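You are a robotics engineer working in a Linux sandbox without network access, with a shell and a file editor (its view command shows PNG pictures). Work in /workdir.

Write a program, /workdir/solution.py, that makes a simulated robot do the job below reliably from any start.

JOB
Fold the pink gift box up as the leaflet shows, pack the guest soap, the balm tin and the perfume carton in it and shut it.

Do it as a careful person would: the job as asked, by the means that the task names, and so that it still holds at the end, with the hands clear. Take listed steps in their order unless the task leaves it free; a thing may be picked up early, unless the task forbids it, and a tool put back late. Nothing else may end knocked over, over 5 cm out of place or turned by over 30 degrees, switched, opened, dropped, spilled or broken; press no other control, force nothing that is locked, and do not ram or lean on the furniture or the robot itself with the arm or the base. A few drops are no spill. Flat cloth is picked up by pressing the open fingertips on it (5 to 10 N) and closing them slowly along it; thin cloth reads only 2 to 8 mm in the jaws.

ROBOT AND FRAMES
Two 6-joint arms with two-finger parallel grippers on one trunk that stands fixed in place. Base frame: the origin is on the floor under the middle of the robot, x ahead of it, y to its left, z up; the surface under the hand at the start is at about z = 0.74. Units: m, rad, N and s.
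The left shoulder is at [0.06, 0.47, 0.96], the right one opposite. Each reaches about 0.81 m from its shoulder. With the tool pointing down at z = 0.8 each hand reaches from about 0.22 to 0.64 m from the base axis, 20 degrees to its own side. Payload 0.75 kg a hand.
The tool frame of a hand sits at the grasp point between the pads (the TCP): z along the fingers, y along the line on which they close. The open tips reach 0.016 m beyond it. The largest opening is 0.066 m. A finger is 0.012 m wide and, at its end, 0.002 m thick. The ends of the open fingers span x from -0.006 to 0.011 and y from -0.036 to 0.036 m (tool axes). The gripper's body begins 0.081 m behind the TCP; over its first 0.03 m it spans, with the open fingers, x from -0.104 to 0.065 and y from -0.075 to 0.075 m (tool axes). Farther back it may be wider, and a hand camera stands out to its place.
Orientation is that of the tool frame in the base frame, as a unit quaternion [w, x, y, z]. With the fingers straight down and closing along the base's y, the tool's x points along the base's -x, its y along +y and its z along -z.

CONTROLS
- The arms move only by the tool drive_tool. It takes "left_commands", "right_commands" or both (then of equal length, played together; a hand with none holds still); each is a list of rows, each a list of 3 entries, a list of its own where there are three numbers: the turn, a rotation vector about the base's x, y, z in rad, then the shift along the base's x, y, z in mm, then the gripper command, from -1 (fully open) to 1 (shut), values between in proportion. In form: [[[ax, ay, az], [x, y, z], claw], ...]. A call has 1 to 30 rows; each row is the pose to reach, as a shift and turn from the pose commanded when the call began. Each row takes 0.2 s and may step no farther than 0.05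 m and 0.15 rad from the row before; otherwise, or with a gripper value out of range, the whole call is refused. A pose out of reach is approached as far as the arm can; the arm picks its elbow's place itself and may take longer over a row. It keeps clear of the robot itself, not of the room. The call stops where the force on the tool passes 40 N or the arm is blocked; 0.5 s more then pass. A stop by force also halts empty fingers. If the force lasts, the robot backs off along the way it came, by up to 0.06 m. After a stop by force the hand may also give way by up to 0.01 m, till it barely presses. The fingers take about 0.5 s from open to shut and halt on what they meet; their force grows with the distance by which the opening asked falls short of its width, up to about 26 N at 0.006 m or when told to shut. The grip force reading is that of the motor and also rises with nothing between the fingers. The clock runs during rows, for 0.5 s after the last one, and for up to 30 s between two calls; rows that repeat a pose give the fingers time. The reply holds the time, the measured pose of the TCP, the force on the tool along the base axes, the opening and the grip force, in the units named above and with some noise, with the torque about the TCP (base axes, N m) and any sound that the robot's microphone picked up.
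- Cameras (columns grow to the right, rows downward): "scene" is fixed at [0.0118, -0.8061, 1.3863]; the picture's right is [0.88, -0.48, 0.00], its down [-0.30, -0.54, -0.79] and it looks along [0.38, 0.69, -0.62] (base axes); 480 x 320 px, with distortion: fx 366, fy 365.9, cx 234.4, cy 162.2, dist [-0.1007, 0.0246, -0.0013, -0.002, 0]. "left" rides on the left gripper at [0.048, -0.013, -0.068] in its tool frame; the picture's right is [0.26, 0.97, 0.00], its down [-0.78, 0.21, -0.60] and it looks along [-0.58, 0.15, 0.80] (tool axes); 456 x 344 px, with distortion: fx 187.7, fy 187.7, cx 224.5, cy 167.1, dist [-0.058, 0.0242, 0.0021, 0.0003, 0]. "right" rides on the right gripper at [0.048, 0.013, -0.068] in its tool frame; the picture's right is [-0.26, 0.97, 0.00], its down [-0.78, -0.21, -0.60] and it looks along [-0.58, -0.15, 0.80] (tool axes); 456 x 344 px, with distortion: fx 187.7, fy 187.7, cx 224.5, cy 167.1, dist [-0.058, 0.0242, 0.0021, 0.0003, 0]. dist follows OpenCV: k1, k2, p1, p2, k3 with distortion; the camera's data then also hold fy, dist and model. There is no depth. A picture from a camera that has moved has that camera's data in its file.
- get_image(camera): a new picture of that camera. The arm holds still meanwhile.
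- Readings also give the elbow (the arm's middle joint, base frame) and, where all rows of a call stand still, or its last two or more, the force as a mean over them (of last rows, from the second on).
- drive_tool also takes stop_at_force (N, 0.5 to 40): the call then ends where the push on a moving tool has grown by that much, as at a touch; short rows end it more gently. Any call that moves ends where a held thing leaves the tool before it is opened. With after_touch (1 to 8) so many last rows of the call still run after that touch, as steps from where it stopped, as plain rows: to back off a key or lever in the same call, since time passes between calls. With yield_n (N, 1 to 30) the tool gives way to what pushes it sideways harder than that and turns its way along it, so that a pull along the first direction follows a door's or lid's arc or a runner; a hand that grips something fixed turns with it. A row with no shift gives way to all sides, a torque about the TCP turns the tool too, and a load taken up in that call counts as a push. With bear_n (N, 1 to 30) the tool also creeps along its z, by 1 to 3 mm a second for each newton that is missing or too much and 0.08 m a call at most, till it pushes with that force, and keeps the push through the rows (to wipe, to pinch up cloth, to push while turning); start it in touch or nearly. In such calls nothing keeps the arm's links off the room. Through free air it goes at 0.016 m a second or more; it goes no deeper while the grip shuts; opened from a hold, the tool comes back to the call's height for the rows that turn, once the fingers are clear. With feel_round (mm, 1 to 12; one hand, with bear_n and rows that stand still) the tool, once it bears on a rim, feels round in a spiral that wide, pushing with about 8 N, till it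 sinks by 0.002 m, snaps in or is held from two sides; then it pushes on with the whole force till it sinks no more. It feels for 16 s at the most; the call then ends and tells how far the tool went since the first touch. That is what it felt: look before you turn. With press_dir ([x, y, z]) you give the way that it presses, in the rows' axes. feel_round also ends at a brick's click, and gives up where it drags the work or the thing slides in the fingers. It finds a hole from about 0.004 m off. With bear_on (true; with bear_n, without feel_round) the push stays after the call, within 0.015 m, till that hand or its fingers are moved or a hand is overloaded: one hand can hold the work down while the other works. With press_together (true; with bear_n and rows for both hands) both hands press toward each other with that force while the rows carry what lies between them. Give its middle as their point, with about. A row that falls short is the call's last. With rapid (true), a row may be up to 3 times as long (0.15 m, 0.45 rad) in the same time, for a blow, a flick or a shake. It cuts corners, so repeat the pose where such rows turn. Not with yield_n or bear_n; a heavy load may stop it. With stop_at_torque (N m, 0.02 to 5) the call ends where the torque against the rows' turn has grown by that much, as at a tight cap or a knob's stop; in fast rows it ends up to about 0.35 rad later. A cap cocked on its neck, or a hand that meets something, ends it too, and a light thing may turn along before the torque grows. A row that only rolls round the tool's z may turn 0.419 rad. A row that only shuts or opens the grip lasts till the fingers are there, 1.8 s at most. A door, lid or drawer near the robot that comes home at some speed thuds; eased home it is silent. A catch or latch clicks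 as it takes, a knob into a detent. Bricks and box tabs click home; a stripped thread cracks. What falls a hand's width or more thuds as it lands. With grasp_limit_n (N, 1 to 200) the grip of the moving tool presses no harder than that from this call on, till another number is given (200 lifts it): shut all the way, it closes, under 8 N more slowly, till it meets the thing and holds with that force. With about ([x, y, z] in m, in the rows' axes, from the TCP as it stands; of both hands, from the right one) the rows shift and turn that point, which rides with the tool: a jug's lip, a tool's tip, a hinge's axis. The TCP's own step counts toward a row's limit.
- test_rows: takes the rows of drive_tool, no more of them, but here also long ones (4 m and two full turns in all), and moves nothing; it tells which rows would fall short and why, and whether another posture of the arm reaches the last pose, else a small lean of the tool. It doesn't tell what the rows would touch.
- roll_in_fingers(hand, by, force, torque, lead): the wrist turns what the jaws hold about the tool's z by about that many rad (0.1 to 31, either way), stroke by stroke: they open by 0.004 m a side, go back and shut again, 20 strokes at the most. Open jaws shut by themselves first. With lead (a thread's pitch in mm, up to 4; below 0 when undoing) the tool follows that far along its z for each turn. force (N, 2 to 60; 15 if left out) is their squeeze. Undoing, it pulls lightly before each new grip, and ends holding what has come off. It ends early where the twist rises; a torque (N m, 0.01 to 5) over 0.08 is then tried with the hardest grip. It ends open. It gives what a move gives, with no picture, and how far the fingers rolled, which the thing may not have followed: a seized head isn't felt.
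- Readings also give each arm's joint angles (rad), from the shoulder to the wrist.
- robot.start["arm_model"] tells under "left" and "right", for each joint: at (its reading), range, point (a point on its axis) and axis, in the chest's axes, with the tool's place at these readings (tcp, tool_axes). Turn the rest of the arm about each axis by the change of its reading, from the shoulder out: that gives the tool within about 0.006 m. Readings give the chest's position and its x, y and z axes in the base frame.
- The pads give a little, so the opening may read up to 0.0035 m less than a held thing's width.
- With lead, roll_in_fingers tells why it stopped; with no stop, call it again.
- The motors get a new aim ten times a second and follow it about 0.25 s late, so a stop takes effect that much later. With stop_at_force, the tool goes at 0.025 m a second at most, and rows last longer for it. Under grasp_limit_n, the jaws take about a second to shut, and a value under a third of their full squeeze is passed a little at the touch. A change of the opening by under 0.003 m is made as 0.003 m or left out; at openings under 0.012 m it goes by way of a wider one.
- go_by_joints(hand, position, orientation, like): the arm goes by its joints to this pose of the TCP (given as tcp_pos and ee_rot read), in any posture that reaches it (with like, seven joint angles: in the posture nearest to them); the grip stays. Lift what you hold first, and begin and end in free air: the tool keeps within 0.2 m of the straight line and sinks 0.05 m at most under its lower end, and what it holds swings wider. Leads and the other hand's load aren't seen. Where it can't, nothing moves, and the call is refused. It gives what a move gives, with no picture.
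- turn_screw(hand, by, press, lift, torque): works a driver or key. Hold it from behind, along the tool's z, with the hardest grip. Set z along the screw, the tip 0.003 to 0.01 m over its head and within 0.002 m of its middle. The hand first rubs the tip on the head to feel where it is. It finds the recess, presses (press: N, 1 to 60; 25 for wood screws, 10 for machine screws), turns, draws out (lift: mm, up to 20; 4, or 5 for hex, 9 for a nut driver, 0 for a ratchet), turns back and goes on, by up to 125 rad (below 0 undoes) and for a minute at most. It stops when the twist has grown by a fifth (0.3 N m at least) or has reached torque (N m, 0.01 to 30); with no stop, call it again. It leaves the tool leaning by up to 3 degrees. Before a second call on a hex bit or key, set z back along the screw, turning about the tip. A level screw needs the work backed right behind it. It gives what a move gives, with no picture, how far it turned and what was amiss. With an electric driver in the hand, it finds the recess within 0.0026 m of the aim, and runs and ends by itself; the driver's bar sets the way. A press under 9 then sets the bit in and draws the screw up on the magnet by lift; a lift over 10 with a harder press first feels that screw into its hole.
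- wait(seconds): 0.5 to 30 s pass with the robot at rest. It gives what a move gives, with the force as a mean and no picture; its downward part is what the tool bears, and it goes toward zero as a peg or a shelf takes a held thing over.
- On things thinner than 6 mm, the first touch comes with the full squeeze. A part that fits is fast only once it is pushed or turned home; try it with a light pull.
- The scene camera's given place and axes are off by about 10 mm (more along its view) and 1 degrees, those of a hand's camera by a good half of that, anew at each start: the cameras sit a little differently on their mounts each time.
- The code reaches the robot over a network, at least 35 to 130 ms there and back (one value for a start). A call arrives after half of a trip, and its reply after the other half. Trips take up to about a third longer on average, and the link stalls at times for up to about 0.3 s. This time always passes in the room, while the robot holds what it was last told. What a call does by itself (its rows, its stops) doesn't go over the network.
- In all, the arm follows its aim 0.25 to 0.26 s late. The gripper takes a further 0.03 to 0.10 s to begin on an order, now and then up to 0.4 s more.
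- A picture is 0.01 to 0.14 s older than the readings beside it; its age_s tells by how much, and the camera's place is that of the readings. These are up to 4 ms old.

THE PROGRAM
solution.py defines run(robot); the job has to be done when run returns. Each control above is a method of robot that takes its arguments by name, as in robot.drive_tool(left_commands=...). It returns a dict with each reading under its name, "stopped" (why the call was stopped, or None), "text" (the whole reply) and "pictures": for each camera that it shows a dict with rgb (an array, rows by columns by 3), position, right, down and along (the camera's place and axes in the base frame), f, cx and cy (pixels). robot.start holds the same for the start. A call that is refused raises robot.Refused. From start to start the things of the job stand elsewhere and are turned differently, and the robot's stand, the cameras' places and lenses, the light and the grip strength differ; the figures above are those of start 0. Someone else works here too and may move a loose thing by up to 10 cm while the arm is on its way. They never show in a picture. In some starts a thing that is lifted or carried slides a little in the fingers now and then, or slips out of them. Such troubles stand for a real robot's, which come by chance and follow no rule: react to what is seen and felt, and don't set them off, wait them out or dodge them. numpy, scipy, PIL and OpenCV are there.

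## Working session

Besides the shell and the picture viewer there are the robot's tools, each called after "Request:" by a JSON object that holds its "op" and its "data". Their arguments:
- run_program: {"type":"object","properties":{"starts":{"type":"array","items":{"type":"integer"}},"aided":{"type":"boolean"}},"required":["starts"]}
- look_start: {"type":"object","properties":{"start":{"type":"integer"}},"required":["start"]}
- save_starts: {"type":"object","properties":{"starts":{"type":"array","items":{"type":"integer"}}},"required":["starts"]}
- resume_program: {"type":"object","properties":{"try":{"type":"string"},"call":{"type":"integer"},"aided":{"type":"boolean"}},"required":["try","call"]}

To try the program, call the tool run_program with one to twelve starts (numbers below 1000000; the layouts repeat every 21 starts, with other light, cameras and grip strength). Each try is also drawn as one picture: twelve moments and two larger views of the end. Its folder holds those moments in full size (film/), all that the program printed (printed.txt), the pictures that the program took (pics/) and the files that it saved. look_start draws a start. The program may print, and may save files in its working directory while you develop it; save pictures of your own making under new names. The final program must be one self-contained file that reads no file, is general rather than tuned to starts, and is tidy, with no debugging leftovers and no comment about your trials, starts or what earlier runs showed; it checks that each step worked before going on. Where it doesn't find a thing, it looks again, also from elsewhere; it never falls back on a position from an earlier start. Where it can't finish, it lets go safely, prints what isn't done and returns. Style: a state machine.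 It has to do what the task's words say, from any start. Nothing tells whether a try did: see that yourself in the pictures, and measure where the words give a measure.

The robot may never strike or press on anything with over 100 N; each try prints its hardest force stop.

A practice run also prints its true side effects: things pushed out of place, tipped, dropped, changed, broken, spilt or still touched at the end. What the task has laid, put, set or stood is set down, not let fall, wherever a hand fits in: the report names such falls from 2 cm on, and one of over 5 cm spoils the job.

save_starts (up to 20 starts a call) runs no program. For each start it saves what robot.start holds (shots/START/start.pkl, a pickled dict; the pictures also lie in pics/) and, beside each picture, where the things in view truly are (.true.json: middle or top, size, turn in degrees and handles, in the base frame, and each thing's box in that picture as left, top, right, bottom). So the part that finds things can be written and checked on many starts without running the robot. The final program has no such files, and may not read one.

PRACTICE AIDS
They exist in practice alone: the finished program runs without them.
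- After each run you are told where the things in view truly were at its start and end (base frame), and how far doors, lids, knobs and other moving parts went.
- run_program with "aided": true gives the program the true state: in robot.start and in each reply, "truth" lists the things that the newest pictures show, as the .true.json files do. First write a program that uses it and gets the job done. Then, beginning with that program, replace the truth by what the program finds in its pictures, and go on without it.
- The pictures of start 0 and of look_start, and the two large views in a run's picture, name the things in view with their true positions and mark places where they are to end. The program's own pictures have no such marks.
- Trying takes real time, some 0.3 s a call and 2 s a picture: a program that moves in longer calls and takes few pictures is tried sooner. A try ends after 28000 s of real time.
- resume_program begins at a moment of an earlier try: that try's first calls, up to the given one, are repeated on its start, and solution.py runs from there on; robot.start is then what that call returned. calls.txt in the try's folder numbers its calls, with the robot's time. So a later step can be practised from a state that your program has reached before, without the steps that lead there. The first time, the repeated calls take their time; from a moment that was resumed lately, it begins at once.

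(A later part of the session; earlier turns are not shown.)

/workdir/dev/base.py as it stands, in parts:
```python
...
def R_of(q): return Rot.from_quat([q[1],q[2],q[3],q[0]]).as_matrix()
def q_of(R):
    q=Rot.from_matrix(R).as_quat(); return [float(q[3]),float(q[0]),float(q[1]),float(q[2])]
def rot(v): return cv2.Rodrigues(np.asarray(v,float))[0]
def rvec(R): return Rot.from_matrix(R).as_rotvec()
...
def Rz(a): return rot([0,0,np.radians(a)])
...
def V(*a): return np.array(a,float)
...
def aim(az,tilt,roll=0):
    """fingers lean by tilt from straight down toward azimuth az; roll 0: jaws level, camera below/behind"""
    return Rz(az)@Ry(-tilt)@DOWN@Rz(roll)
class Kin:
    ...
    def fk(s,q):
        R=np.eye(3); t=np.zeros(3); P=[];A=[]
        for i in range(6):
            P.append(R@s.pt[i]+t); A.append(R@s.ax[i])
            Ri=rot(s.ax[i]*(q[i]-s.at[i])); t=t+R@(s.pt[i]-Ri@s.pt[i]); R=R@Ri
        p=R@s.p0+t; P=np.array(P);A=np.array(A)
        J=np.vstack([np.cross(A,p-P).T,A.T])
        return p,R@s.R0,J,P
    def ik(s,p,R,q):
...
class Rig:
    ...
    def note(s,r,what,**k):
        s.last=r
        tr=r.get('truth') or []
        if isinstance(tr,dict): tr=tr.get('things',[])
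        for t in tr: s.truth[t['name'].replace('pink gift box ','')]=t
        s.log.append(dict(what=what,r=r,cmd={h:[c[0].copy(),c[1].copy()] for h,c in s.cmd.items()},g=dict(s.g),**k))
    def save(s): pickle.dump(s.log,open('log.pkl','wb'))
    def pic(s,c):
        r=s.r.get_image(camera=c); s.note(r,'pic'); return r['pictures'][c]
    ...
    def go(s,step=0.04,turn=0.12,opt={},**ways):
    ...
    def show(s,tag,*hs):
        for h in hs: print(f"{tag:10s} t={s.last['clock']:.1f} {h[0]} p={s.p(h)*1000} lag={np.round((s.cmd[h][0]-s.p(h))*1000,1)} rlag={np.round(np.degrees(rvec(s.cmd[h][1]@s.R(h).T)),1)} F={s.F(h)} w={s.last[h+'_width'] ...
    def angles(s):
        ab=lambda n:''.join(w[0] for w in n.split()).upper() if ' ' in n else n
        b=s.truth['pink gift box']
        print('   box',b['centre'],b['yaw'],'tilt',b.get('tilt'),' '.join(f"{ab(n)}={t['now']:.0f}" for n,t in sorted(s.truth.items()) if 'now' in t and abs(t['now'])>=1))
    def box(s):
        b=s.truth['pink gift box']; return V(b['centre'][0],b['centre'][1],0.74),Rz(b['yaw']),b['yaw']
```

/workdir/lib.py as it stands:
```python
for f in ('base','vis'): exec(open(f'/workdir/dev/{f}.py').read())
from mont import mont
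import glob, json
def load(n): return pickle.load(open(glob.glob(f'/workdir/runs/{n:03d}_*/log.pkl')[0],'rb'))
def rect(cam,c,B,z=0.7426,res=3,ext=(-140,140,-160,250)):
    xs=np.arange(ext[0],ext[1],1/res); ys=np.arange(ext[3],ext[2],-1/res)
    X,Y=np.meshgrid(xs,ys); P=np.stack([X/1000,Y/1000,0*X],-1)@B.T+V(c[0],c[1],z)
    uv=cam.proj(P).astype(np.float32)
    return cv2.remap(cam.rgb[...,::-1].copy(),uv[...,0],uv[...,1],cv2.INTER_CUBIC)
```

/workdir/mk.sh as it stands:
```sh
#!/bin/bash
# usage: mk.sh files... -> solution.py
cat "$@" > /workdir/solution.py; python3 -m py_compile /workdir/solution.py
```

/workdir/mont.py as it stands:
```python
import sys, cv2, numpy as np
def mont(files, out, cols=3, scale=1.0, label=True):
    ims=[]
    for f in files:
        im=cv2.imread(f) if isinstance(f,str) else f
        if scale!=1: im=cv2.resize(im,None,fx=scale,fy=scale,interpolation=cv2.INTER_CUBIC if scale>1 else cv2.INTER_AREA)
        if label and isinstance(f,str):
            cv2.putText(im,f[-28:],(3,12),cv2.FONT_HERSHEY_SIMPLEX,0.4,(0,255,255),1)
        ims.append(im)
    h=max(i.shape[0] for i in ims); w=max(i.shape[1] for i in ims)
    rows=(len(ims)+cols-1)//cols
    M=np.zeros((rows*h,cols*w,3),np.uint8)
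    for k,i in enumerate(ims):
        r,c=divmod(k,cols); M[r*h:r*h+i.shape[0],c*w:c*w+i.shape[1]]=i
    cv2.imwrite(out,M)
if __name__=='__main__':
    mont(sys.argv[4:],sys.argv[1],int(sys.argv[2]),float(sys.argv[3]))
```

View /workdir/view/a.png

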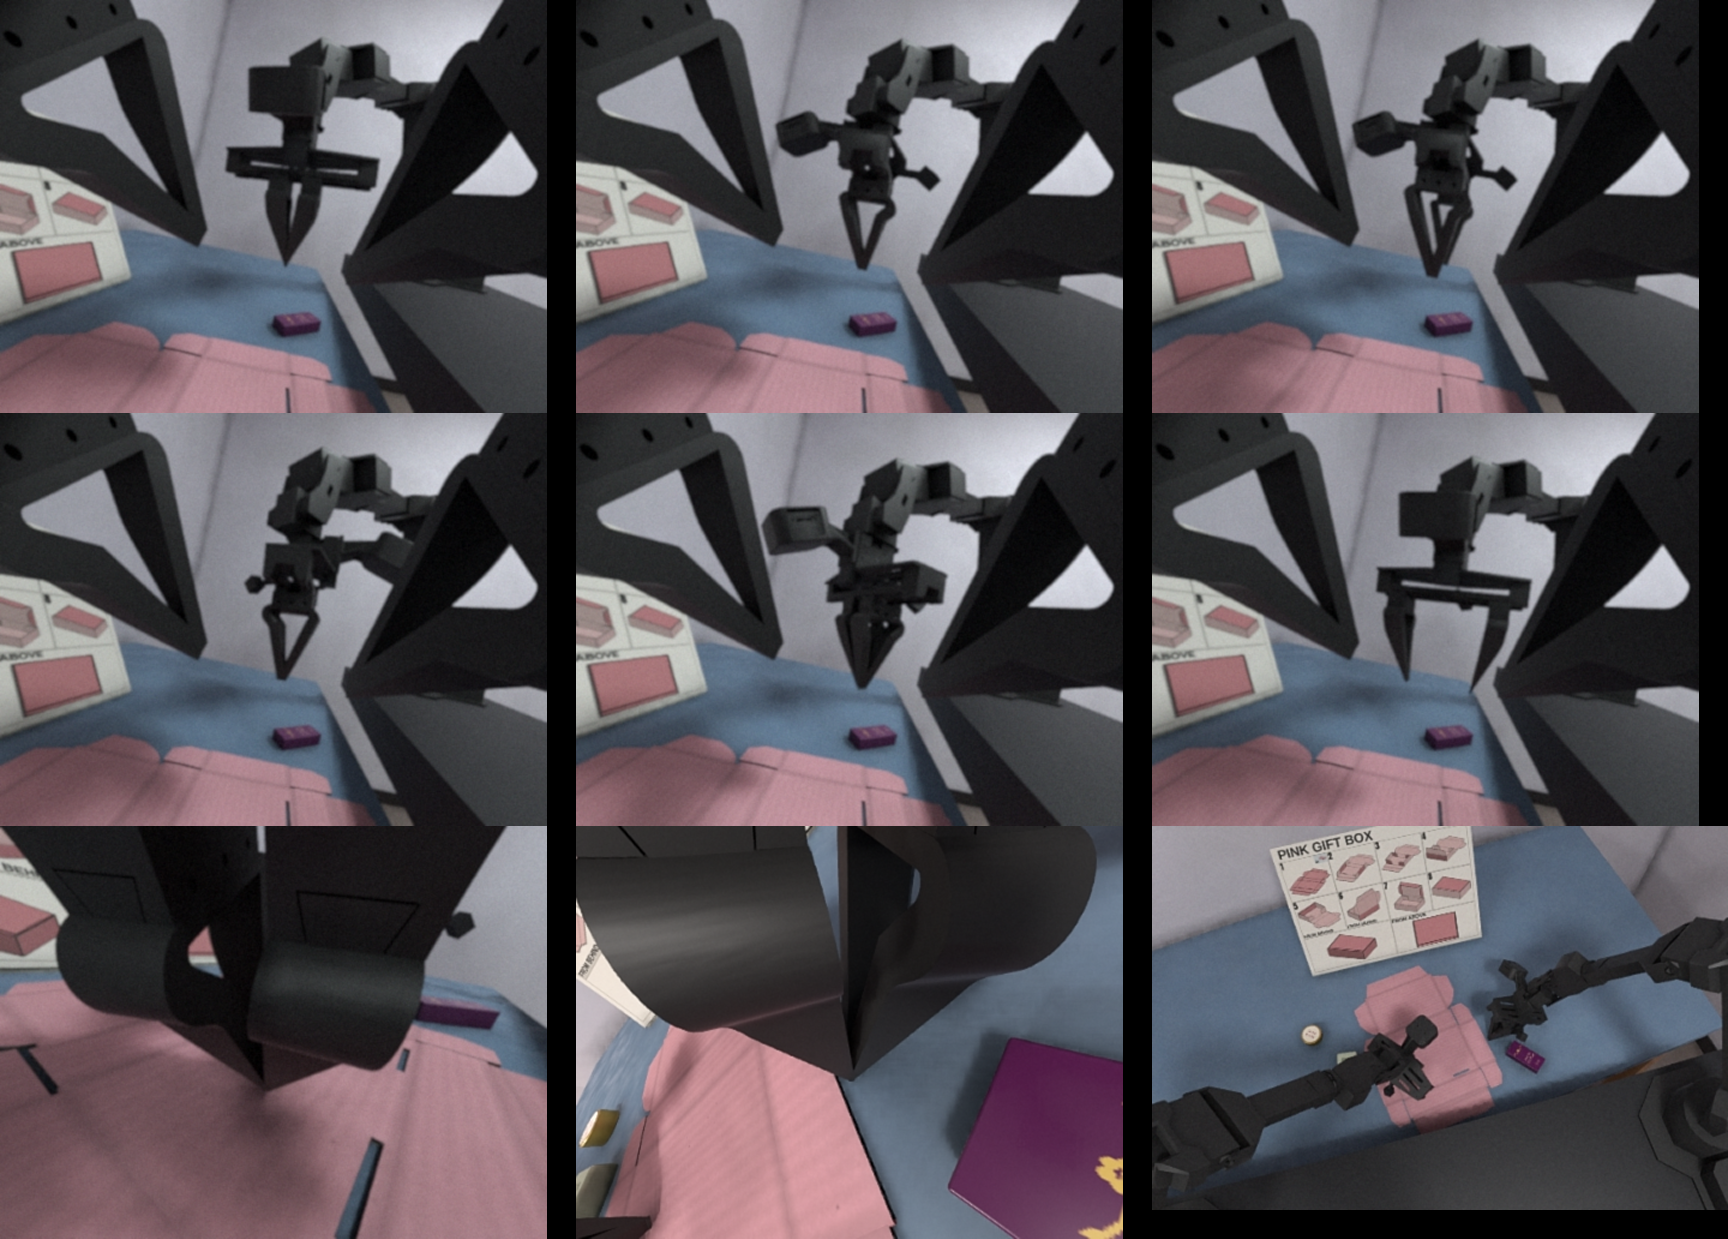

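```bash
cd /workdir; cat > outline.py <<'E'
from lib import *
from scipy.optimize import least_squares
from scipy.ndimage import map_coordinates, gaussian_filter
from scipy.sparse import lil_matrix
# right half, counter-clockwise from the tab side
H=np.array([(31,-143),(33,-146),(63,-146),(65,-143),(82,-143),(82,-97.8),(86.5,-97.8),(86.5,-56.5),(89,-53.5),(89,-105),(117,-105),(126,-88),(126,-53.5),(128,-53.5),(128,53.5),(126,53.5),(126,84),(117,100),(89,100),(89,53.5),(86.5,56.5),(86.5,97.5),(82,97.5),(82,102),(97,109),(108,122),(116,143),(116,183),(82,195),(82,200.7),(76,200.7),(66,232.5)],float)
S=np.array([(30,-50),(30,-46),(65,-46),(65,-50)],float)
T=2.6
def segs(H,S):
    m=V(-1,1); P=np.vstack([H,(H*m)[::-1]]); out=[(P[i],P[(i+1)%len(P)]) for i in range(len(P))]
    for Q in (S,(S*m)[::-1]): out+=[(Q[i],Q[(i+1)%4]) for i in range(4)]
    return np.array(out)
def samples(sp=3.):
    E=segs(H,S); I=[];U=[]
    for i,(a,b) in enumerate(E):
        l=np.linalg.norm(b-a)
        if l<2.9: continue
        n=max(1,int((l-2)/sp)); 
        for k in range(n): I.append(i);U.append((1+(l-2)*(k+.5)/n)/l)
    return np.array(I),np.array(U)
def pts(E,I,U):
    a=E[I,0];b=E[I,1]; X=a+(b-a)*U[:,None]; t=(b-a)/np.linalg.norm(b-a,axis=1)[:,None]
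    return np.c_[X,np.full(len(X),T)]/1000,np.c_[t,0*U]
def measure(cam,R,p,E,I,U,rng):
    X,t=pts(E,I,U); Xc=(X-p)@R; u=cam.pix(Xc); u2=cam.pix((X+t*1e-3-p)@R); d=u2-u; d/=np.linalg.norm(d,axis=1)[:,None]+1e-9
    n3=np.c_[t[:,1],-t[:,0],0*U]; u3=cam.pix((X+n3*1e-3-p)@R)-u; n=np.c_[d[:,1],-d[:,0]]; n*=np.sign((n*u3).sum(1))[:,None]
    s=np.arange(-rng-2,rng+2.01,0.5); Q=u[:,None]+s[None,:,None]*n[:,None]
    ok=(Xc[:,2]>0.02)&(Q[...,0].min(1)>1)&(Q[...,1].min(1)>1)&(Q[...,0].max(1)<cam.w-2)&(Q[...,1].max(1)<cam.h-2)
    pr=map_coordinates(cam.ch,[Q[...,1],Q[...,0]],order=1,mode='nearest'); br=map_coordinates(cam.br,[Q[...,1],Q[...,0]],order=1,mode='nearest')
    gr=pr[:,:-2]-pr[:,2:]; k=np.argmax(gr[:,2:-2],1)+2; ar=np.arange(len(k))
    g0,g1,g2=gr[ar,k-1],gr[ar,k],gr[ar,k+1]; off=s[k+1]+0.5*np.clip(0.5*(g0-g2)/(g0-2*g1+g2-1e-9),-1,1)
    facing=((p-X)*n3).sum(1)>0
    ok&=(g1>5)&((np.median(br[:,-3:],axis=1)>50))&(pr[:,:3].mean(1)>25)&(np.abs(off)<rng)
    return ok,u+off[:,None]*n,n,facing
def prep(d):
    cam=Cam(d); f=cam.rgb.astype(float); cam.ch=gaussian_filter(f[...,0]-0.5*f[...,1]-0.2*f[...,2],0.6); cam.br=f.max(2); return cam
def fitpose(cam,R,p,E,ranges=(25,16,10,6,4,3,2,2)):
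    I,U=samples()
    for rng in ranges:
        ok,q,n,fc=measure(cam,R,p,E,I,U,rng); X,_=pts(E,I,U); X=X[ok];q=q[ok];n=n[ok]
        if ok.sum()<30: return None
        f=lambda v:np.r_[((cam.pix((X-p-v[3:])@(rot(v[:3])@R))-q)*n).sum(1),v[:3]*rng*4,v[3:]*rng*20]
        r=least_squares(f,np.zeros(6),loss='cauchy',f_scale=rng/4,x_scale=[1,1,1,.2,.2,.2]); R=rot(r.x[:3])@R;p=p+r.x[3:]
    e=r.fun[:-6]; return R,p,(np.abs(e)<0.7).sum(),len(e),np.median(np.abs(e))
if __name__=='__main__':
    c=V(0.335,-0.02,0.74);B=Rz(-82)
    views=[]
    for run in (5,6):
        L=load(run)
        for l in L[:(99 if run==5 else 24)]:
            for h,d in l['r']['pictures'].items():
                cam=prep(d); R=B.T@cam.R;p=B.T@(cam.p-c)
                o=fitpose(cam,R,p,segs(H,S))
                if o is None: print(h,'none'); continue
                print(run,h,o[2:],np.degrees(rvec(B@o[0]@R.T@B.T)),B@(o[1]-p)*1000)
                if o[2]>80 and o[2]>0.4*o[3]: views.append([cam,o[0],o[1],h,l])
    pickle.dump([(v[1],v[2],v[3],v[4]) for v in views],open('views.pkl','wb'))
    ims=[]
    for cam,R,p,h,l in views:
        cam.R=R;cam.p=p; im=rect(cam,V(0,0,0),np.eye(3),T/1000,res=3); ims.append(im.astype(float))
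    A=np.array(ims); W=(A.max(3)>60)*np.array([1/np.linalg.norm(v[2])**3 for v in views])[:,None,None]
    M=((A*W[...,None]).sum(0)/(W.sum(0)[...,None]+1e-9)).astype(np.uint8).copy()
    for a,b in segs(H,S): 
        if a[0]>0: cv2.circle(M,(int((a[0]+140)*3),int((250-a[1])*3)),2,(0,255,0),-1)
    cv2.imwrite('view/a.png',M)
E
python3 outline.py
```

```text
5 scene (np.int64(387), 498, np.float64(0.28801767050538635)) [ 0.8708  0.5065 -0.8686] [22.9988 14.0887  2.5483]
5 right (np.int64(189), 239, np.float64(0.3041488646858143)) [ 3.1687  1.0027 -4.3724] [-5.687  -2.2752  0.0152]
5 left (np.int64(119), 158, np.float64(0.3368840130475548)) [ 0.671  -0.4959 -0.845 ] [ 5.1016 -1.1835  4.1585]
5 scene (np.int64(383), 493, np.float64(0.2692961763061559)) [ 0.7035  0.4838 -0.9148] [22.8393 17.0857  2.125 ]
5 right (np.int64(283), 383, np.float64(0.3170254353860227)) [ 4.797   2.7187 -3.4971] [  4.3589 -10.4318  -6.1358]
5 right (np.int64(217), 291, np.float64(0.32264272223779705)) [ 2.9381  3.5786 -4.2664] [ 6.4214 -0.506  -0.1104]
5 right (np.int64(242), 313, np.float64(0.3209892664541956)) [ 1.3169  2.4496 -5.9483] [1.8607 6.3086 0.0645]
5 right (np.int64(152), 199, np.float64(0.2471864616416557)) [ 3.0741  1.9138 -5.4837] [-1.3698 -0.5686 -0.6641]
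5 right (np.int64(126), 169, np.float64(0.30440504354978815)) [ 3.9178  2.9595 -4.916 ] [ 1.2215 -3.9227 -2.4901]
5 right (np.int64(146), 168, np.float64(0.20939480529747972)) [ 5.3073  3.388  -5.9221] [  0.7224  -4.9962 -14.3174]
5 right (np.int64(123), 169, np.float64(0.29612774838528755)) [ 1.7687  2.9074 -5.9562] [ 7.5667 -4.2977 -1.721 ]
5 right (np.int64(60), 104, np.float64(0.5822643402849227)) [ 0.3079  0.5082 -1.6072] [  3.1451 -15.4281  -1.1324]
5 left (np.int64(255), 348, np.float64(0.2896098231997992)) [-0.5558 -1.8515 -0.5998] [-1.3833  1.7462 -1.2284]
5 left (np.int64(211), 324, np.float64(0.39808975477507846)) [ 0.2789 -1.2102 -1.01  ] [ 1.1085 -2.3515  5.0692]
5 left (np.int64(224), 284, np.float64(0.3005999233921722)) [ 1.7046 -0.8708 -1.2272] [ 1.0678 -8.4192 10.1273]
5 left (np.int64(136), 170, np.float64(0.2564012845695516)) [ 0.9806 -0.774  -0.3565] [-2.2082 -6.113   8.8988]
5 left (np.int64(80), 93, np.float64(0.24332220630435952)) [ 2.5411  5.7381 -0.0637] [ 20.7386 -11.2908  17.8053]
5 left (np.int64(153), 203, np.float64(0.3207605219349985)) [-1.1716 -1.089  -1.5093] [-5.0981  0.8091  0.7755]
5 left (np.int64(110), 132, np.float64(0.13687097733771975)) [-0.9585 -1.0541 -1.1798] [-8.0502  2.297  -0.4   ]
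5 left (np.int64(184), 256, np.float64(0.2974418433180995)) [ 0.5061 -0.7723 -0.9471] [-1.4235  0.0295  5.7394]
6 scene (np.int64(387), 498, np.float64(0.28801767050538635)) [ 0.8708  0.5065 -0.8686] [22.9988 14.0887  2.5483]
6 right (np.int64(189), 239, np.float64(0.3041488646858143)) [ 3.1687  1.0027 -4.3724] [-5.687  -2.2752  0.0152]
6 left (np.int64(119), 158, np.float64(0.3368840130475548)) [ 0.671  -0.4959 -0.845 ] [ 5.1016 -1.1835  4.1585]
6 left (np.int64(170), 220, np.float64(0.2742552136210574)) [-0.5321 -1.2252 -0.6314] [-2.2526  4.0944 -2.4492]
6 left (np.int64(175), 222, np.float64(0.2989576503979047)) [-0.2806 -1.0871 -0.7197] [-1.36    3.3939 -1.0149]
6 left (np.int64(175), 219, np.float64(0.2669774186455686)) [-0.5574 -1.2787 -0.594 ] [-2.6217  4.0479 -2.7162]
6 left (np.int64(174), 209, np.float64(0.2731705019741476)) [-0.6308 -1.3149 -0.6074] [-2.629   4.2536 -3.0746]
6 left (np.int64(173), 220, np.float64(0.2829040663520661)) [-0.5086 -1.1341 -0.7567] [-1.367   4.5352 -2.0305]
6 left (np.int64(174), 212, np.float64(0.2658972426801414)) [-0.4219 -1.1886 -0.685 ] [-1.7987  3.5162 -2.1279]
6 left (np.int64(105), 116, np.float64(0.30807209975851074)) [-0.2595 -1.6176 -0.9373] [-2.5467 -1.7094  3.1847]
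6 right (np.int64(30), 40, np.float64(0.3256566038398126)) [20.6729  3.4213 -6.4037] [ -34.4945   57.6012 -110.6128]
```

View /workdir/view/a.png

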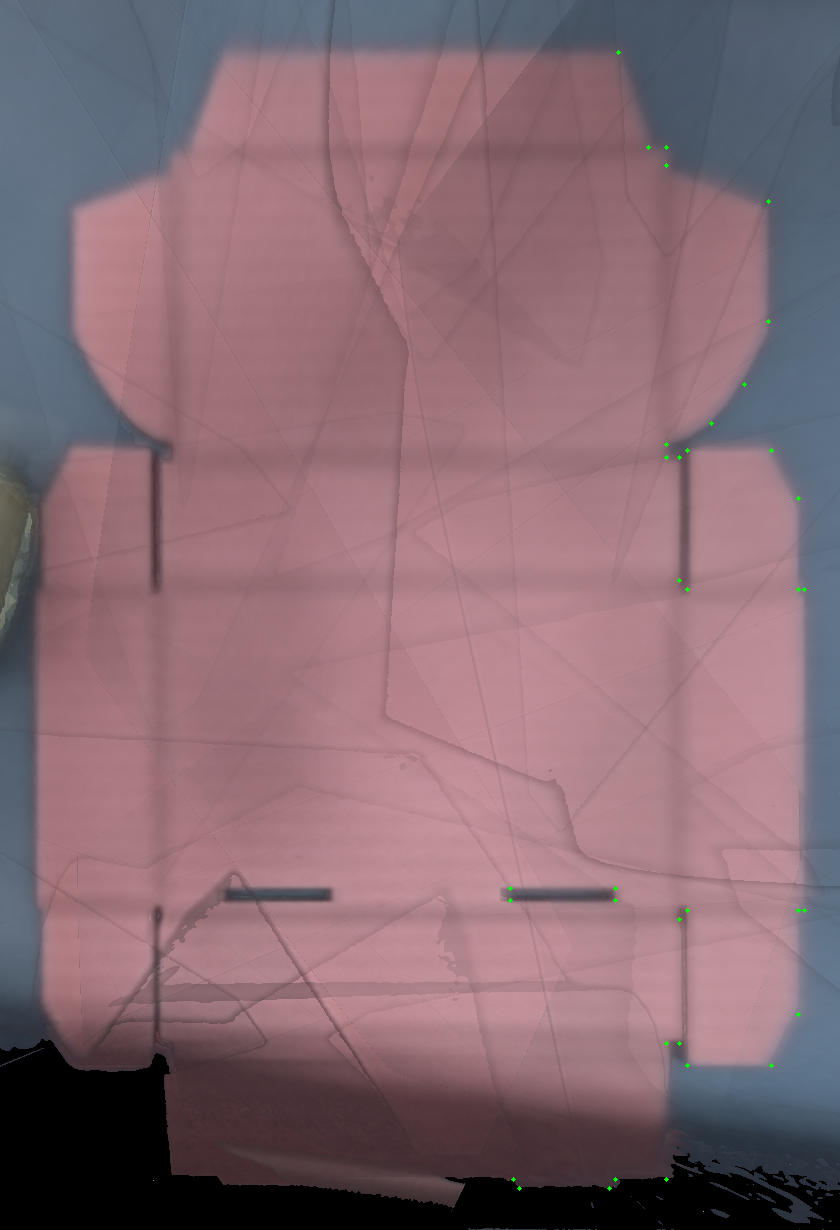

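```bash
cd /workdir; cat > dev/e3.py <<'E'
def run(robot):
    g=Rig(robot); c,B,yaw=g.box()
    g.go(left=(V(0.25,0.36,1.02),aim(-30,10),1),right=(V(0.25,-0.36,1.02),aim(30,10),0.6)); g.pic('scene')
    P=lambda x,y,z:c+B@V(x,y,z)/1000
    RL=aim(-60,25); RR=aim(yaw+180,30,90)
    w=0.0132
    tipR=lambda R,p: p-R@V(0,w/2*np.sign(-R[2,1]),0.016)
    g.go(left=(P(-50,0,45),RL),right=(tipR(RR,P(142,0,30)),RR))
    g.go(left=(P(-50,0,24),RL),right=(tipR(RR,P(142,0,8)),RR)); g.show('above','left','right')
    g.go(left=[(None,None)]*12,opt=dict(bear_n=15,press_dir=[0,0,-1],bear_on=True)); g.show('bear','left'); print(g.last['text'][:200]); g.angles()
    c,B,yaw=g.box()
    for z in (2,-2,-6,-10,-13):
        g.go(right=(tipR(RR,P(142,0,z)),RR)); g.show('z%d'%z,'right')
    for x in (136,130,126,122,118):
        g.go(right=(tipR(RR,P(x,0,-13)),RR)); g.show('x%d'%x,'right'); g.angles()
    g.pic('right')
    for a in (0,10,20,30,45,60,75,90,100):
        r=32
        g.go(right=(tipR(RR,P(86.5+r*np.cos(np.radians(a)),0,-5+r*np.sin(np.radians(a)))),RR)); g.show('a%d'%a,'right'); g.angles()
    g.pic('right'); g.pic('left'); g.pic('scene')
    g.go(right=(tipR(RR,P(140,0,50)),RR)); g.angles()
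    for k in range(3): g.note(robot.wait(seconds=3),'wait'); g.angles()
    g.save()
E
./mk.sh dev/base.py dev/e3.py
```

```text
(no output)
```

Request:
{"op": "run_program", "data": {"starts": [4], "aided": true}}

```text
start 4: the program ran to its end; ended at 37 s after 32 calls; force stops 4, the hardest at 56 N; side effects: gb box is still touched; picture: runs/007_start4/film.png
truly, at the start (base frame, m): pink gift box middle [0.335, -0.02, 0.741], turned -82.0 degrees; guest soap middle [0.371, 0.145, 0.749], turned 83.0 degrees; pink gift box inside top [0.337, -0.02, 0.743], turned -82.0 degrees; balm tin middle [0.466, 0.21, 0.749], turned -129.0 degrees; perfume carton middle [0.295, -0.228, 0.75], turned -50.0 degrees; pink gift box right side middle [0.351, -0.126, 0.741], turned to 0.0 degrees (shut 90.0, open 0.0); pink gift box right back ear middle [0.427, -0.114, 0.741], turned to 0.0 degrees (shut 90.0, open 0.0); pink gift box right front ear middle [0.273, -0.137, 0.741], turned to -0.0 degrees (shut 90.0, open 0.0); pink gift box right lid wing middle [0.5, -0.093, 0.741], turned to 0.0 degrees (shut 90.0, open 0.0); pink gift box back wall middle [0.412, -0.009, 0.741], turned to -0.0 degrees (shut 90.0, open 0.0); pink gift box front wall middle [0.259, -0.031, 0.741], turned to -0.0 degrees (shut 90.0, open 0.0); pink gift box left back ear middle [0.395, 0.097, 0.741], turned to 0.0 degrees (shut 90.0, open 0.0); pink gift box lid middle [0.483, 0.002, 0.741], turned to -0.0 degrees (shut 90.0, open 0.0); pink gift box wall top middle [0.235, -0.035, 0.741], turned to -0.0 degrees (shut 90.0, open 0.0); pink gift box left side middle [0.32, 0.086, 0.741], turned to 0.0 degrees (shut 90.0, open 0.0); pink gift box inner wall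 middle [0.212, -0.038, 0.741], turned to 0.0 degrees (shut 90.0, open 0.0)
truly, at the end (base frame, m): pink gift box middle [0.339, -0.025, 0.742], turned -82.0 degrees; guest soap middle [0.371, 0.145, 0.749], turned 83.0 degrees; pink gift box inside top [0.341, -0.025, 0.743], turned -82.0 degrees; balm tin middle [0.466, 0.21, 0.749], turned -129.0 degrees; perfume carton middle [0.295, -0.228, 0.75], turned -50.0 degrees; pink gift box left side middle [0.324, 0.081, 0.742], turned to 0.0 degrees (shut 90.0, open 0.0); pink gift box right side middle [0.354, -0.132, 0.741], turned to -0.0 degrees (shut 90.0, open 0.0); pink gift box front wall middle [0.262, -0.037, 0.742], turned to 0.0 degrees (shut 90.0, open 0.0); pink gift box left front ear middle [0.246, 0.069, 0.742], turned to 0.0 degrees (shut 90.0, open 0.0); pink gift box back wall middle [0.415, -0.014, 0.741], turned to -0.0 degrees (shut 90.0, open 0.0); pink gift box left back ear middle [0.399, 0.091, 0.742], turned to 0.0 degrees (shut 90.0, open 0.0); pink gift box right back ear middle [0.43, -0.12, 0.742], turned to 0.0 degrees (shut 90.0, open 0.0); pink gift box wall top middle [0.239, -0.04, 0.742], turned to -0.0 degrees (shut 90.0, open 0.0); pink gift box right front ear middle [0.276, -0.143, 0.742], turned to 0.0 degrees (shut 90.0, open 0.0); pink gift box inner wall middle [0.216, -0.043, 0.742], turned to -0.0 degrees (shut 90.0, open 0.0); pink gift box left lid wing middle [0.475, 0.092, 0.742], turned to 0.0 degrees (shut 90.0, open 0.0)
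truly, parts that move: pink gift box right side turns from 90 (shut) to 0 (open) degrees: 0 at the start, 0 to 0 on the way, -0 at the end; pink gift box right back ear turns from 90 (shut) to 0 (open) degrees: 0 at the start, 0 to 0 on the way, 0 at the end; pink gift box right front ear turns from 90 (shut) to 0 (open) degrees: -0 at the start, -0 to -0 on the way, 0 at the end; pink gift box right lid wing turns from 90 (shut) to 0 (open) degrees: 0 at the start, 0 to 0 on the way, 0 at the end; pink gift box back wall turns from 90 (shut) to 0 (open) degrees: -0 at the start, -0 to -0 on the way, -0 at the end; pink gift box front wall turns from 90 (shut) to 0 (open) degrees: -0 at the start, -0 to -0 on the way, 0 at the end; pink gift box left back ear turns from 90 (shut) to 0 (open) degrees: 0 at the start, 0 to 0 on the way, 0 at the end; pink gift box lid turns from 90 (shut) to 0 (open) degrees: -0 at the start, -0 to -0 on the way, -0 at the end
the tool passed its limit at 55 N (the readings are from after the stop); the commanded pose is now the measured one []
x126       t=15.3 r p=[ 358.6 -167.1  755.2] lag=[0. 0. 0.] rlag=[0. 0. 0.] F=[-11.3 -13.7  22.3] w=0.0139
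   box [0.339, -0.027, 0.741] -82.0 tilt 0 
  !! stopped in row 1 (right hand): the force on the tool passed its limit at 50 N (the readings are from after the stop); the commanded pose is now the measured one []
x122       t=16.3 r p=[ 358.9 -166.   755.8] lag=[0. 0. 0.] rlag=[0. 0. 0.] F=[-0.6 -0.2  0.7] w=0.0137
   box [0.339, -0.027, 0.741] -82.0 tilt 0 
  !! stopped in row 1 (right hand): the force on the tool passed its limit at 56 N (the readings are from after the stop); the commanded pose is now the measured one []
x118       t=17.4 r p=[ 361.6 -161.7  755.2] lag=[0. 0. 0.] rlag=[0. 0. 0.] F=[0.5 2.2 1.2] w=0.0128
   box [0.339, -0.027, 0.742] -82.0 tilt 0 
a0         t=18.4 r p=[ 361.9 -161.8  755.3] lag=[-6.1 16.2 -3.1] rlag=[ 0.6 -0.2  0.8] F=[ -7.4 -14.9  16.7] w=0.0139
   box [0.339, -0.027, 0.742] -82.0 tilt 0 
a10        t=19.2 r p=[ 357.6 -156.7  755.6] lag=[-1.9 11.6  2.1] rlag=[ 1.  -0.1 -0.3] F=[-2.9 -3.1 -0.6] w=0.0137
   box [0.339, -0.027, 0.741] -82.0 tilt 0 
a20        t=19.9 r p=[ 351.4 -151.4  755.6] lag=[4.1 7.7 7.5] rlag=[ 1.3 -0.4 -1.1] F=[-0.5 -1.1 -5.9] w=0.0137
   box [0.339, -0.026, 0.742] -82.0 tilt 0 
a30        t=20.7 r p=[ 350.6 -149.2  759.5] lag=[4.6 7.8 8.7] rlag=[ 1.4 -0.5 -1.2] F=[ 0.1 -1.  -6.4] w=0.0137
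   box [0.339, -0.026, 0.742] -82.0 tilt 0 
a45        t=21.5 r p=[ 350.1 -144.1  765.9] lag=[4.4 7.8 8.9] rlag=[ 1.4 -0.5 -1.2] F=[-0.4  0.6 -4.8] w=0.0137
   box [0.339, -0.026, 0.742] -82.0 tilt 0 
a60        t=22.3 r p=[ 349.6 -137.2  770.7] lag=[4.  7.4 9.2] rlag=[ 1.5 -0.6 -1.2] F=[ 0.2 -0.3 -5.6] w=0.0137
   box [0.339, -0.026, 0.742] -82.0 tilt 0 
a75        t=23.1 r p=[ 347.7 -129.2  773.4] lag=[4.8 7.1 9.7] rlag=[ 1.5 -0.6 -1.3] F=[-0.2  0.5 -6.1] w=0.0137
   box [0.339, -0.026, 0.742] -82.0 tilt 0 
a90        t=23.9 r p=[ 348.2 -120.4  777.2] lag=[3.2 6.5 7. ] rlag=[ 1.2 -0.3 -1.4] F=[-1.6 -2.4 -3.5] w=0.0137
   box [0.339, -0.026, 0.742] -82.0 tilt 0 
a100       t=24.7 r p=[ 348.5 -115.4  779.8] lag=[2.1 7.  3.9] rlag=[ 1.1 -0.  -1.3] F=[-2.7 -2.8 -0.8] w=0.0137
   box [0.339, -0.026, 0.742] -82.0 tilt 0 
   box [0.339, -0.025, 0.742] -82.0 tilt 0 
   box [0.339, -0.025, 0.742] -82.0 tilt 0 
   box [0.339, -0.025, 0.742] -82.0 tilt 0 
   box [0.339, -0.025, 0.742] -82.0 tilt 0
```

```bash
cd /workdir; head -24 runs/007_start4/printed.txt | cut -c1-220; python3 - <<'E'
from lib import *
L=load(7); P=[list(l['r']['pictures'].values())[0]['rgb'][...,::-1] for l in L if l['what']=='pic']
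mont([cv2.rotate(p,cv2.ROTATE_180) for p in P[1:3]],'view/a.png',2,1.2)
E
```

```text
above      t=5.8 l p=[325.5  35.  764.1] lag=[ 2.5 -5.5 -0.1] rlag=[ 0.  -0.7  0.2] F=[-4.1  4.3  3.5] w=0.0
above      t=5.8 r p=[ 351.2 -166.2  768. ] lag=[ 3.9  3.3 -2.8] rlag=[-0.4 -0.2  0.3] F=[-3.7 -3.6  2.6] w=0.0137
bear       t=8.7 l p=[329.2  29.3 761.9] lag=[-1.2  0.2  2.1] rlag=[1.4 0.2 0.1] F=[-6.5 10.7 16.6] w=0.0
clock: 8.7
left_tcp_pos: [0.3292, 0.0293, 0.7619]
left_ee_rot: [0.195, 0.487, 0.843, -0.118]
left_wrist_force: [-6.5, 10.7, 16.6]
left_mean force: [-6.12, 9.75, 15.69]
left_still pressing with: 15
lef
   box [0.339, -0.026, 0.741] -82.0 tilt 0 
z2         t=9.5 r p=[ 354.1 -170.4  761.9] lag=[ 5.   1.5 -2.7] rlag=[-0.4 -0.2  0.2] F=[-4.2 -3.4  3.9] w=0.0137
z-2        t=10.3 r p=[ 354.1 -170.4  758.5] lag=[ 5.   1.5 -3.3] rlag=[-0.5 -0.3 -0. ] F=[-3.9 -2.9  3.8] w=0.0137
z-6        t=11.1 r p=[ 354.3 -170.6  755.2] lag=[ 4.8  1.7 -4. ] rlag=[-0.4 -0.2  0.1] F=[-4.6 -3.8  6.8] w=0.0137
z-10       t=11.9 r p=[ 354.5 -170.6  755. ] lag=[ 4.6  1.7 -7.8] rlag=[-0.7 -0.2  0.2] F=[-11.   -9.1  16.9] w=0.0137
z-13       t=12.7 r p=[ 354.6 -170.7  754.9] lag=[  4.5   1.8 -10.7] rlag=[-0.9 -0.3  0.2] F=[-15.3 -15.5  26.8] w=0.0134
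x136       t=13.4 r p=[ 354.7 -170.7  754.9] lag=[  3.5   7.8 -10.7] rlag=[-0.9 -0.4  0.4] F=[-17.5 -19.6  29.9] w=0.0134
   box [0.339, -0.026, 0.741] -82.0 tilt 0 
  !! stopped in row 1 (right hand): the force on the tool passed its limit at 40 N (the readings are from after the stop); the commanded pose is now the measured one []
x130       t=14.2 r p=[ 355.  -169.9  755.6] lag=[0. 0. 0.] rlag=[0. 0. 0.] F=[1.5 0.9 0.1] w=0.0137
   box [0.339, -0.027, 0.741] -82.0 tilt 0 
  !! stopped in row 1 (right hand): the force on the tool passed its limit at 55 N (the readings are from after the stop); the commanded pose is now the measured one []
x126       t=15.3 r p=[ 358.6 -167.1  755.2] lag=[0. 0. 0.] rlag=[0. 0. 0.] F=[-11.3 -13.7  22.3] w=0.0139
   box [0.339, -0.027, 0.741] -82.0 tilt 0 
```

View /workdir/view/a.png

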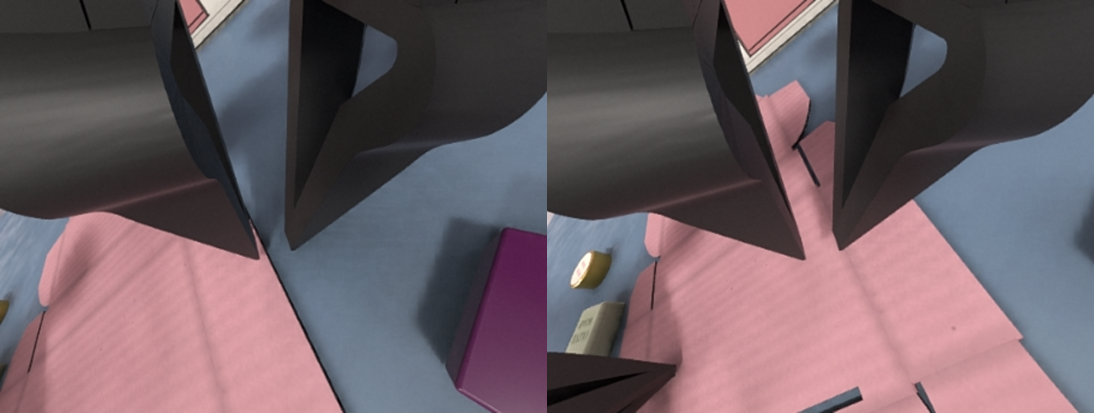

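```bash
cd /workdir; python3 - <<'E'
from lib import *
np.set_printoptions(precision=1,suppress=True,linewidth=200)
ix=[0,1,3,4,5,6]
rows=[]
for run in (5,6,7):
    L=load(run); st=L[0]['r']
    for h in ('right','left'):
        K=Kin(st['arm_model'][h],V(0,0,0.96)); qp=K.at; errs=[]
        for l in L:
            if l['what']!='go': continue
            r=l['r']; q=np.array(r[h+'_joint angles'])[ix]; p,R,J,_=K.fk(q)
            errs.append(np.r_[(p-r[h+'_tcp_pos'])*1000,np.degrees(rvec(R@R_of(r[h+'_ee_rot']).T))])
            qc,e=K.ik(*l['cmd'][h],q)
            tau=J.T@np.r_[r[h+'_wrist_force'],r[h+'_torque']]
            if np.abs(q-qp).max()>0.004 and not r['stopped'] and np.abs(qc-q).max()>1e-3:
                if not (run==7 and h=='left'): rows.append((q-qp,qc-q,tau))
                if h=='right' and run!=6: print(run,'dq',(q-qp)*1000,'lag',(qc-q)*1000,'tau',np.round(tau*10)) 
            qp=q
        print(h,'fk err',np.abs(errs).max(0),np.std(errs,0))
A=np.array(rows)
import itertools
for j in range(6):
    k=np.polyfit(A[:,1,j],-A[:,2,j],1); print(j,'kp',k,np.std(np.polyval(k,A[:,1,j])+A[:,2,j]))
E
```

```text
5 dq [-254.9 -922.2  831.3   16.3  -99.6 -780.8] lag [ 12.1 -10.3  23.6 -14.3 -12.5  16.7] tau [  0.  -3. -16.  -0. -11.   0.]
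5 dq [  365.  1099. -1145.     0.   226.   109.] lag [  5.7   4.8 -10.9 -14.    1.4   4.5] tau [-1.  6. 26. -1. 19. -0.]
5 dq [ 180.   58.  169.  -35. -404.   97.] lag [  3.4   8.3  -5.  -14.8  -2.3  10.1] tau [ -3. -19. -14.  -0.  -2.   0.]
5 dq [ 71.  -4. 283.  35. -92.  56.] lag [  6.5  -7.7 -10.3 -13.8   3.2  15.8] tau [ -1.   3. -23.  -1. -16.  -0.]
5 dq [-286.   72. -223.    7.  -30. -283.] lag [  5.8  10.2 -14.5 -16.2  -3.9  10.1] tau [ 1.  6. 29. -0. 18. -0.]
5 dq [-126.  175. -322.   10.  159. -823.] lag [  4.7  -0.8   1.  -19.6 -20.4   6.4] tau [ 2. 13. 36. -0. 26. -0.]
5 dq [ 384. -346.  747.  -68. -715. -629.] lag [ 10.  -24.3  22.9 -45.1 -52.6  47.9] tau [ -0.  10. -22.   0. -13.   0.]
5 dq [ -204.   -63.   346.  1304.  -271. -1578.] lag [-62.3   4.1  88.5 701.   73.2  12.7] tau [ -1.  17. -12.   0.  -6.  -1.]
5 dq [-40.  -2.  77. 623.  23. 871.] lag [-22.5   6.3  12.   79.6  51.3 -90.5] tau [ -2.   7. -18.   1.  -1.  -0.]
5 dq [ -293.  -979.    56. -1921.  1134.  2233.] lag [-38.9 -20.3  35.6  30.7 -42.5 -36.3] tau [ 3.  8.  9.  4. -3. -0.]
5 dq [ 0.  0. -4.  0.  4.  0.] lag [-38.9 -20.3  39.6  30.7 -46.5 -36.3] tau [ 1.  6.  9.  1. -2.  0.]
right fk err [0.4 0.5 0.7 0.1 0.2 0.1] [0.1 0.2 0.3 0.  0.1 0. ]
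left fk err [0.7 0.5 0.6 0.1 0.1 0.1] [0.3 0.1 0.3 0.  0.  0. ]
right fk err [0.5 0.6 0.8 0.2 0.1 0.2] [0.2 0.2 0.3 0.  0.1 0.1]
left fk err [0.6 0.6 0.9 0.2 0.2 0.1] [0.2 0.3 0.4 0.1 0.1 0. ]
7 dq [-254.9 -922.2  831.3   16.3  -99.6 -781.8] lag [ 12.1 -10.3  23.6 -14.3 -12.5  17.7] tau [  0.  -3. -16.  -0. -11.   0.]
7 dq [  75. 1028. -176.  915. -713. -301.] lag [  4.9  17.5 -26.5 -20.5   1.   17.7] tau [ 5. -1. 19. -4. 11. -0.]
7 dq [  0.  61.  -4.  71. -32. -87.] lag [  4.9  16.8 -25.1 -21.8  -0.8  20.9] tau [ 2.  0. 17. -4.  9. -0.]
7 dq [ 0.  2.  0.  4. -2. -2.] lag [  4.9  14.8 -25.1 -25.8   1.2  22.9] tau [ 9. -6. 16. -2. 13. -0.]
7 dq [-14.  15.  -3.   8.   0. -29.] lag [ -0.4  16.7 -24.  -21.3   1.7  17.9] tau [ 4. -4. 16. -3. 10. -1.]
7 dq [ -2.  11.  -2.  13.  -1. -16.] lag [  1.6  17.  -23.3 -21.3  -2.7  18.4] tau [ 5. -5. 14. -3. 10. -1.]
7 dq [  0.  10.   0.  15.  -6. -16.] lag [  1.6  18.4 -24.8 -23.1  -1.9  18.8] tau [  4. -14.  13.  -2.  12.  -0.]
7 dq [ 0.  0.  0.  4.  0. -5.] lag [  1.6  29.9 -26.5 -13.9  -7.    8.1] tau [  5. -40.  27.  -5.  21.   0.]
7 dq [-3.  2.  0.  7.  4. -7.] lag [  4.6  36.5 -27.9 -10.8 -14.7   3.3] tau [ -1. -65.  38.  -8.  30.   0.]
7 dq [0. 0. 0. 0. 0. 4.] lag [ 19.1  41.  -38.6 -13.4 -18.   16.9] tau [ -5. -68.  51. -11.  35.   0.]
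7 dq [  9.  -2. -16. -70.   1.  28.] lag [ 39.3  18.6 -17.6  30.5 -12.7  -4.7] tau [-24. -39.  28.  -7.  14.   2.]
7 dq [ 17.   0.  -5. -19.   0.  19.] lag [ 23.4   3.6 -11.6  31.1  -5.6  -1. ] tau [-0. 11. 19. -4.  4. -0.]
7 dq [ 21.   0.  -4. -14.   4.  21.] lag [ 5.7 -9.8 -8.9 26.8 -2.9  2.9] tau [-3. 26. 15. -4. -4.  0.]
7 dq [  6.  -9.  -3. -19.   7.  26.] lag [  5.1 -12.3  -9.5  28.1  -3.7   3.1] tau [-5. 26. 14. -3. -5.  1.]
7 dq [ 12. -12. -10. -23.   7.  40.] lag [  4.6 -13.1  -8.9  26.5  -3.    3.4] tau [ 1. 18.  8. -1. -3.  0.]
7 dq [ 14.  -5. -16. -22.   9.  41.] lag [  5.4 -14.7  -6.5  27.5  -6.8   1.5] tau [-3. 22. 11. -3. -4.  0.]
7 dq [ 19.   0. -16. -16.   0.  35.] lag [  3.3 -14.8  -7.3  26.8  -4.5   2.4] tau [ 1. 25. 12. -2. -3.  0.]
7 dq [ 17.   0. -19.  -9.   0.  27.] lag [ 4.1 -8.4 -7.3 24.1 -5.3  5.9] tau [-3. 19. 18. -4.  1.  0.]
7 dq [  9.   0. -11.  -7.   0.  16.] lag [ 6.8 -0.8 -9.4 26.2 -7.5  6.4] tau [ 0. 10. 17. -3.  4.  0.]
7 dq [-129. -107.  103.  -19.   62.  -94.] lag [  2.4 -15.1   8.6  23.4  -3.8   2.8] tau [ -4.   9. -16.   3. -13.   1.]
right fk err [0.5 0.5 0.7 0.1 0.2 0.2] [0.2 0.2 0.3 0.  0.1 0.1]
left fk err [0.6 0.5 0.9 0.1 0.1 0.1] [0.2 0.2 0.4 0.  0.  0. ]
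0 kp [ 4.9 -0.1] 0.4703725151804547
1 kp [132.8  -0. ] 1.9692929396217784
2 kp [40.6 -0.5] 1.6594003429058521
3 kp [-0.3  0.2] 0.24551253629511893
4 kp [ 1.7 -0.5] 1.2057899475347482
5 kp [-0.  0.] 0.04825791742875503
```

```bash
cd /workdir; cat > dev/e4.py <<'E'
def run(robot):
    g=Rig(robot); c,B,yaw=g.box(); h='right'; ix=[0,1,3,4,5,6]
    K=Kin(robot.start['arm_model'][h],V(0,0,0.96))
    g.go(left=(V(0.25,0.36,1.02),aim(-30,10),1))
    for p,R in ((V(0.35,-0.12,0.80),aim(90,15,90)),(V(0.36,0.0,0.80),aim(55,25,0))):
        r=robot.go_by_joints(hand=h,position=p.tolist(),orientation=q_of(R)); g.cmd[h]=[p,R]; g.note(r,'joints'); g.show('j',h)
        q0,_=K.ik(p,R,np.array(r[h+'_joint angles'])[ix])
        for j in range(6):
            for d in (0.04,0.03,0.02,0.01,0,-0.01,-0.02,-0.01,0):
                q=q0.copy(); q[j]-=d*(1 if j<3 else 2); pp,RR,_,_=K.fk(q); g.go(right=(pp,RR)); g.log[-1]['qc']=q; g.log[-1]['j']=j
    g.save()
E
./mk.sh dev/base.py dev/e4.py
```

```text
(no output)
```

Request:
{"op": "run_program", "data": {"starts": [4], "aided": true}}

```text
start 4: the program ran to its end; ended at 91 s after 111 calls; force stops 0; side effects: none; picture: runs/008_start4/film.png
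truly, at the start (base frame, m): pink gift box middle [0.335, -0.02, 0.741], turned -82.0 degrees; guest soap middle [0.371, 0.145, 0.749], turned 83.0 degrees; pink gift box inside top [0.337, -0.02, 0.743], turned -82.0 degrees; balm tin middle [0.466, 0.21, 0.749], turned -129.0 degrees; perfume carton middle [0.295, -0.228, 0.75], turned -50.0 degrees; pink gift box right side middle [0.351, -0.126, 0.741], turned to 0.0 degrees (shut 90.0, open 0.0); pink gift box right back ear middle [0.427, -0.114, 0.741], turned to 0.0 degrees (shut 90.0, open 0.0); pink gift box right front ear middle [0.273, -0.137, 0.741], turned to -0.0 degrees (shut 90.0, open 0.0); pink gift box right lid wing middle [0.5, -0.093, 0.741], turned to 0.0 degrees (shut 90.0, open 0.0); pink gift box back wall middle [0.412, -0.009, 0.741], turned to -0.0 degrees (shut 90.0, open 0.0); pink gift box front wall middle [0.259, -0.031, 0.741], turned to -0.0 degrees (shut 90.0, open 0.0); pink gift box left back ear middle [0.395, 0.097, 0.741], turned to 0.0 degrees (shut 90.0, open 0.0); pink gift box lid middle [0.483, 0.002, 0.741], turned to -0.0 degrees (shut 90.0, open 0.0); pink gift box wall top middle [0.235, -0.035, 0.741], turned to -0.0 degrees (shut 90.0, open 0.0); pink gift box left side middle [0.32, 0.086, 0.741], turned to 0.0 degrees (shut 90.0, open 0.0); pink gift box inner wall middle [0.212, -0.038, 0.741], turned to 0.0 degrees (shut 90.0, open 0.0)
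truly, at the end (base frame, m): pink gift box middle [0.335, -0.02, 0.741], turned -82.0 degrees; guest soap middle [0.371, 0.145, 0.749], turned 83.0 degrees; pink gift box inside top [0.337, -0.02, 0.743], turned -82.0 degrees; balm tin middle [0.466, 0.21, 0.749], turned -129.0 degrees; perfume carton middle [0.295, -0.228, 0.75], turned -50.0 degrees; pink gift box back wall middle [0.412, -0.009, 0.741], turned to -0.0 degrees (shut 90.0, open 0.0); pink gift box front wall middle [0.259, -0.031, 0.741], turned to -0.0 degrees (shut 90.0, open 0.0); pink gift box left side middle [0.32, 0.086, 0.741], turned to 0.0 degrees (shut 90.0, open 0.0); pink gift box left back ear middle [0.395, 0.097, 0.741], turned to 0.0 degrees (shut 90.0, open 0.0); pink gift box right side middle [0.351, -0.126, 0.741], turned to 0.0 degrees (shut 90.0, open 0.0); pink gift box right back ear middle [0.427, -0.114, 0.741], turned to 0.0 degrees (shut 90.0, open 0.0); pink gift box lid middle [0.483, 0.002, 0.741], turned to -0.0 degrees (shut 90.0, open 0.0); pink gift box wall top middle [0.235, -0.035, 0.741], turned to -0.0 degrees (shut 90.0, open 0.0); pink gift box left front ear middle [0.242, 0.074, 0.741], turned to -0.0 degrees (shut 90.0, open 0.0); pink gift box inner wall middle [0.212, -0.038, 0.741], turned to 0.0 degrees (shut 90.0, open 0.0); pink gift box right front ear middle [0.273, -0.137, 0.741], turned to -0.0 degrees (shut 90.0, open 0.0)
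truly, parts that move: pink gift box right side turns from 90 (shut) to 0 (open) degrees: 0 at the start, 0 to 0 on the way, 0 at the end; pink gift box right back ear turns from 90 (shut) to 0 (open) degrees: 0 at the start, 0 to 0 on the way, 0 at the end; pink gift box right front ear turns from 90 (shut) to 0 (open) degrees: -0 at the start, -0 to -0 on the way, -0 at the end; pink gift box right lid wing turns from 90 (shut) to 0 (open) degrees: 0 at the start, 0 to 0 on the way, 0 at the end; pink gift box back wall turns from 90 (shut) to 0 (open) degrees: -0 at the start, -0 to -0 on the way, -0 at the end; pink gift box front wall turns from 90 (shut) to 0 (open) degrees: -0 at the start, -0 to -0 on the way, -0 at the end; pink gift box left back ear turns from 90 (shut) to 0 (open) degrees: 0 at the start, 0 to 0 on the way, 0 at the end; pink gift box lid turns from 90 (shut) to 0 (open) degrees: -0 at the start, -0 to -0 on the way, -0 at the end
j          t=3.2 r p=[ 350.5 -122.1  798.2] lag=[-0.5  2.1  1.8] rlag=[ 0.4 -0.2  0.3] F=[1.8 1.2 4.3] w=0.0659
j          t=47.8 r p=[353.8  -5.9 791.2] lag=[6.2 5.9 8.8] rlag=[ 1.1 -1.1  0.5] F=[-4.2 -6.   2.2] w=0.0659
```

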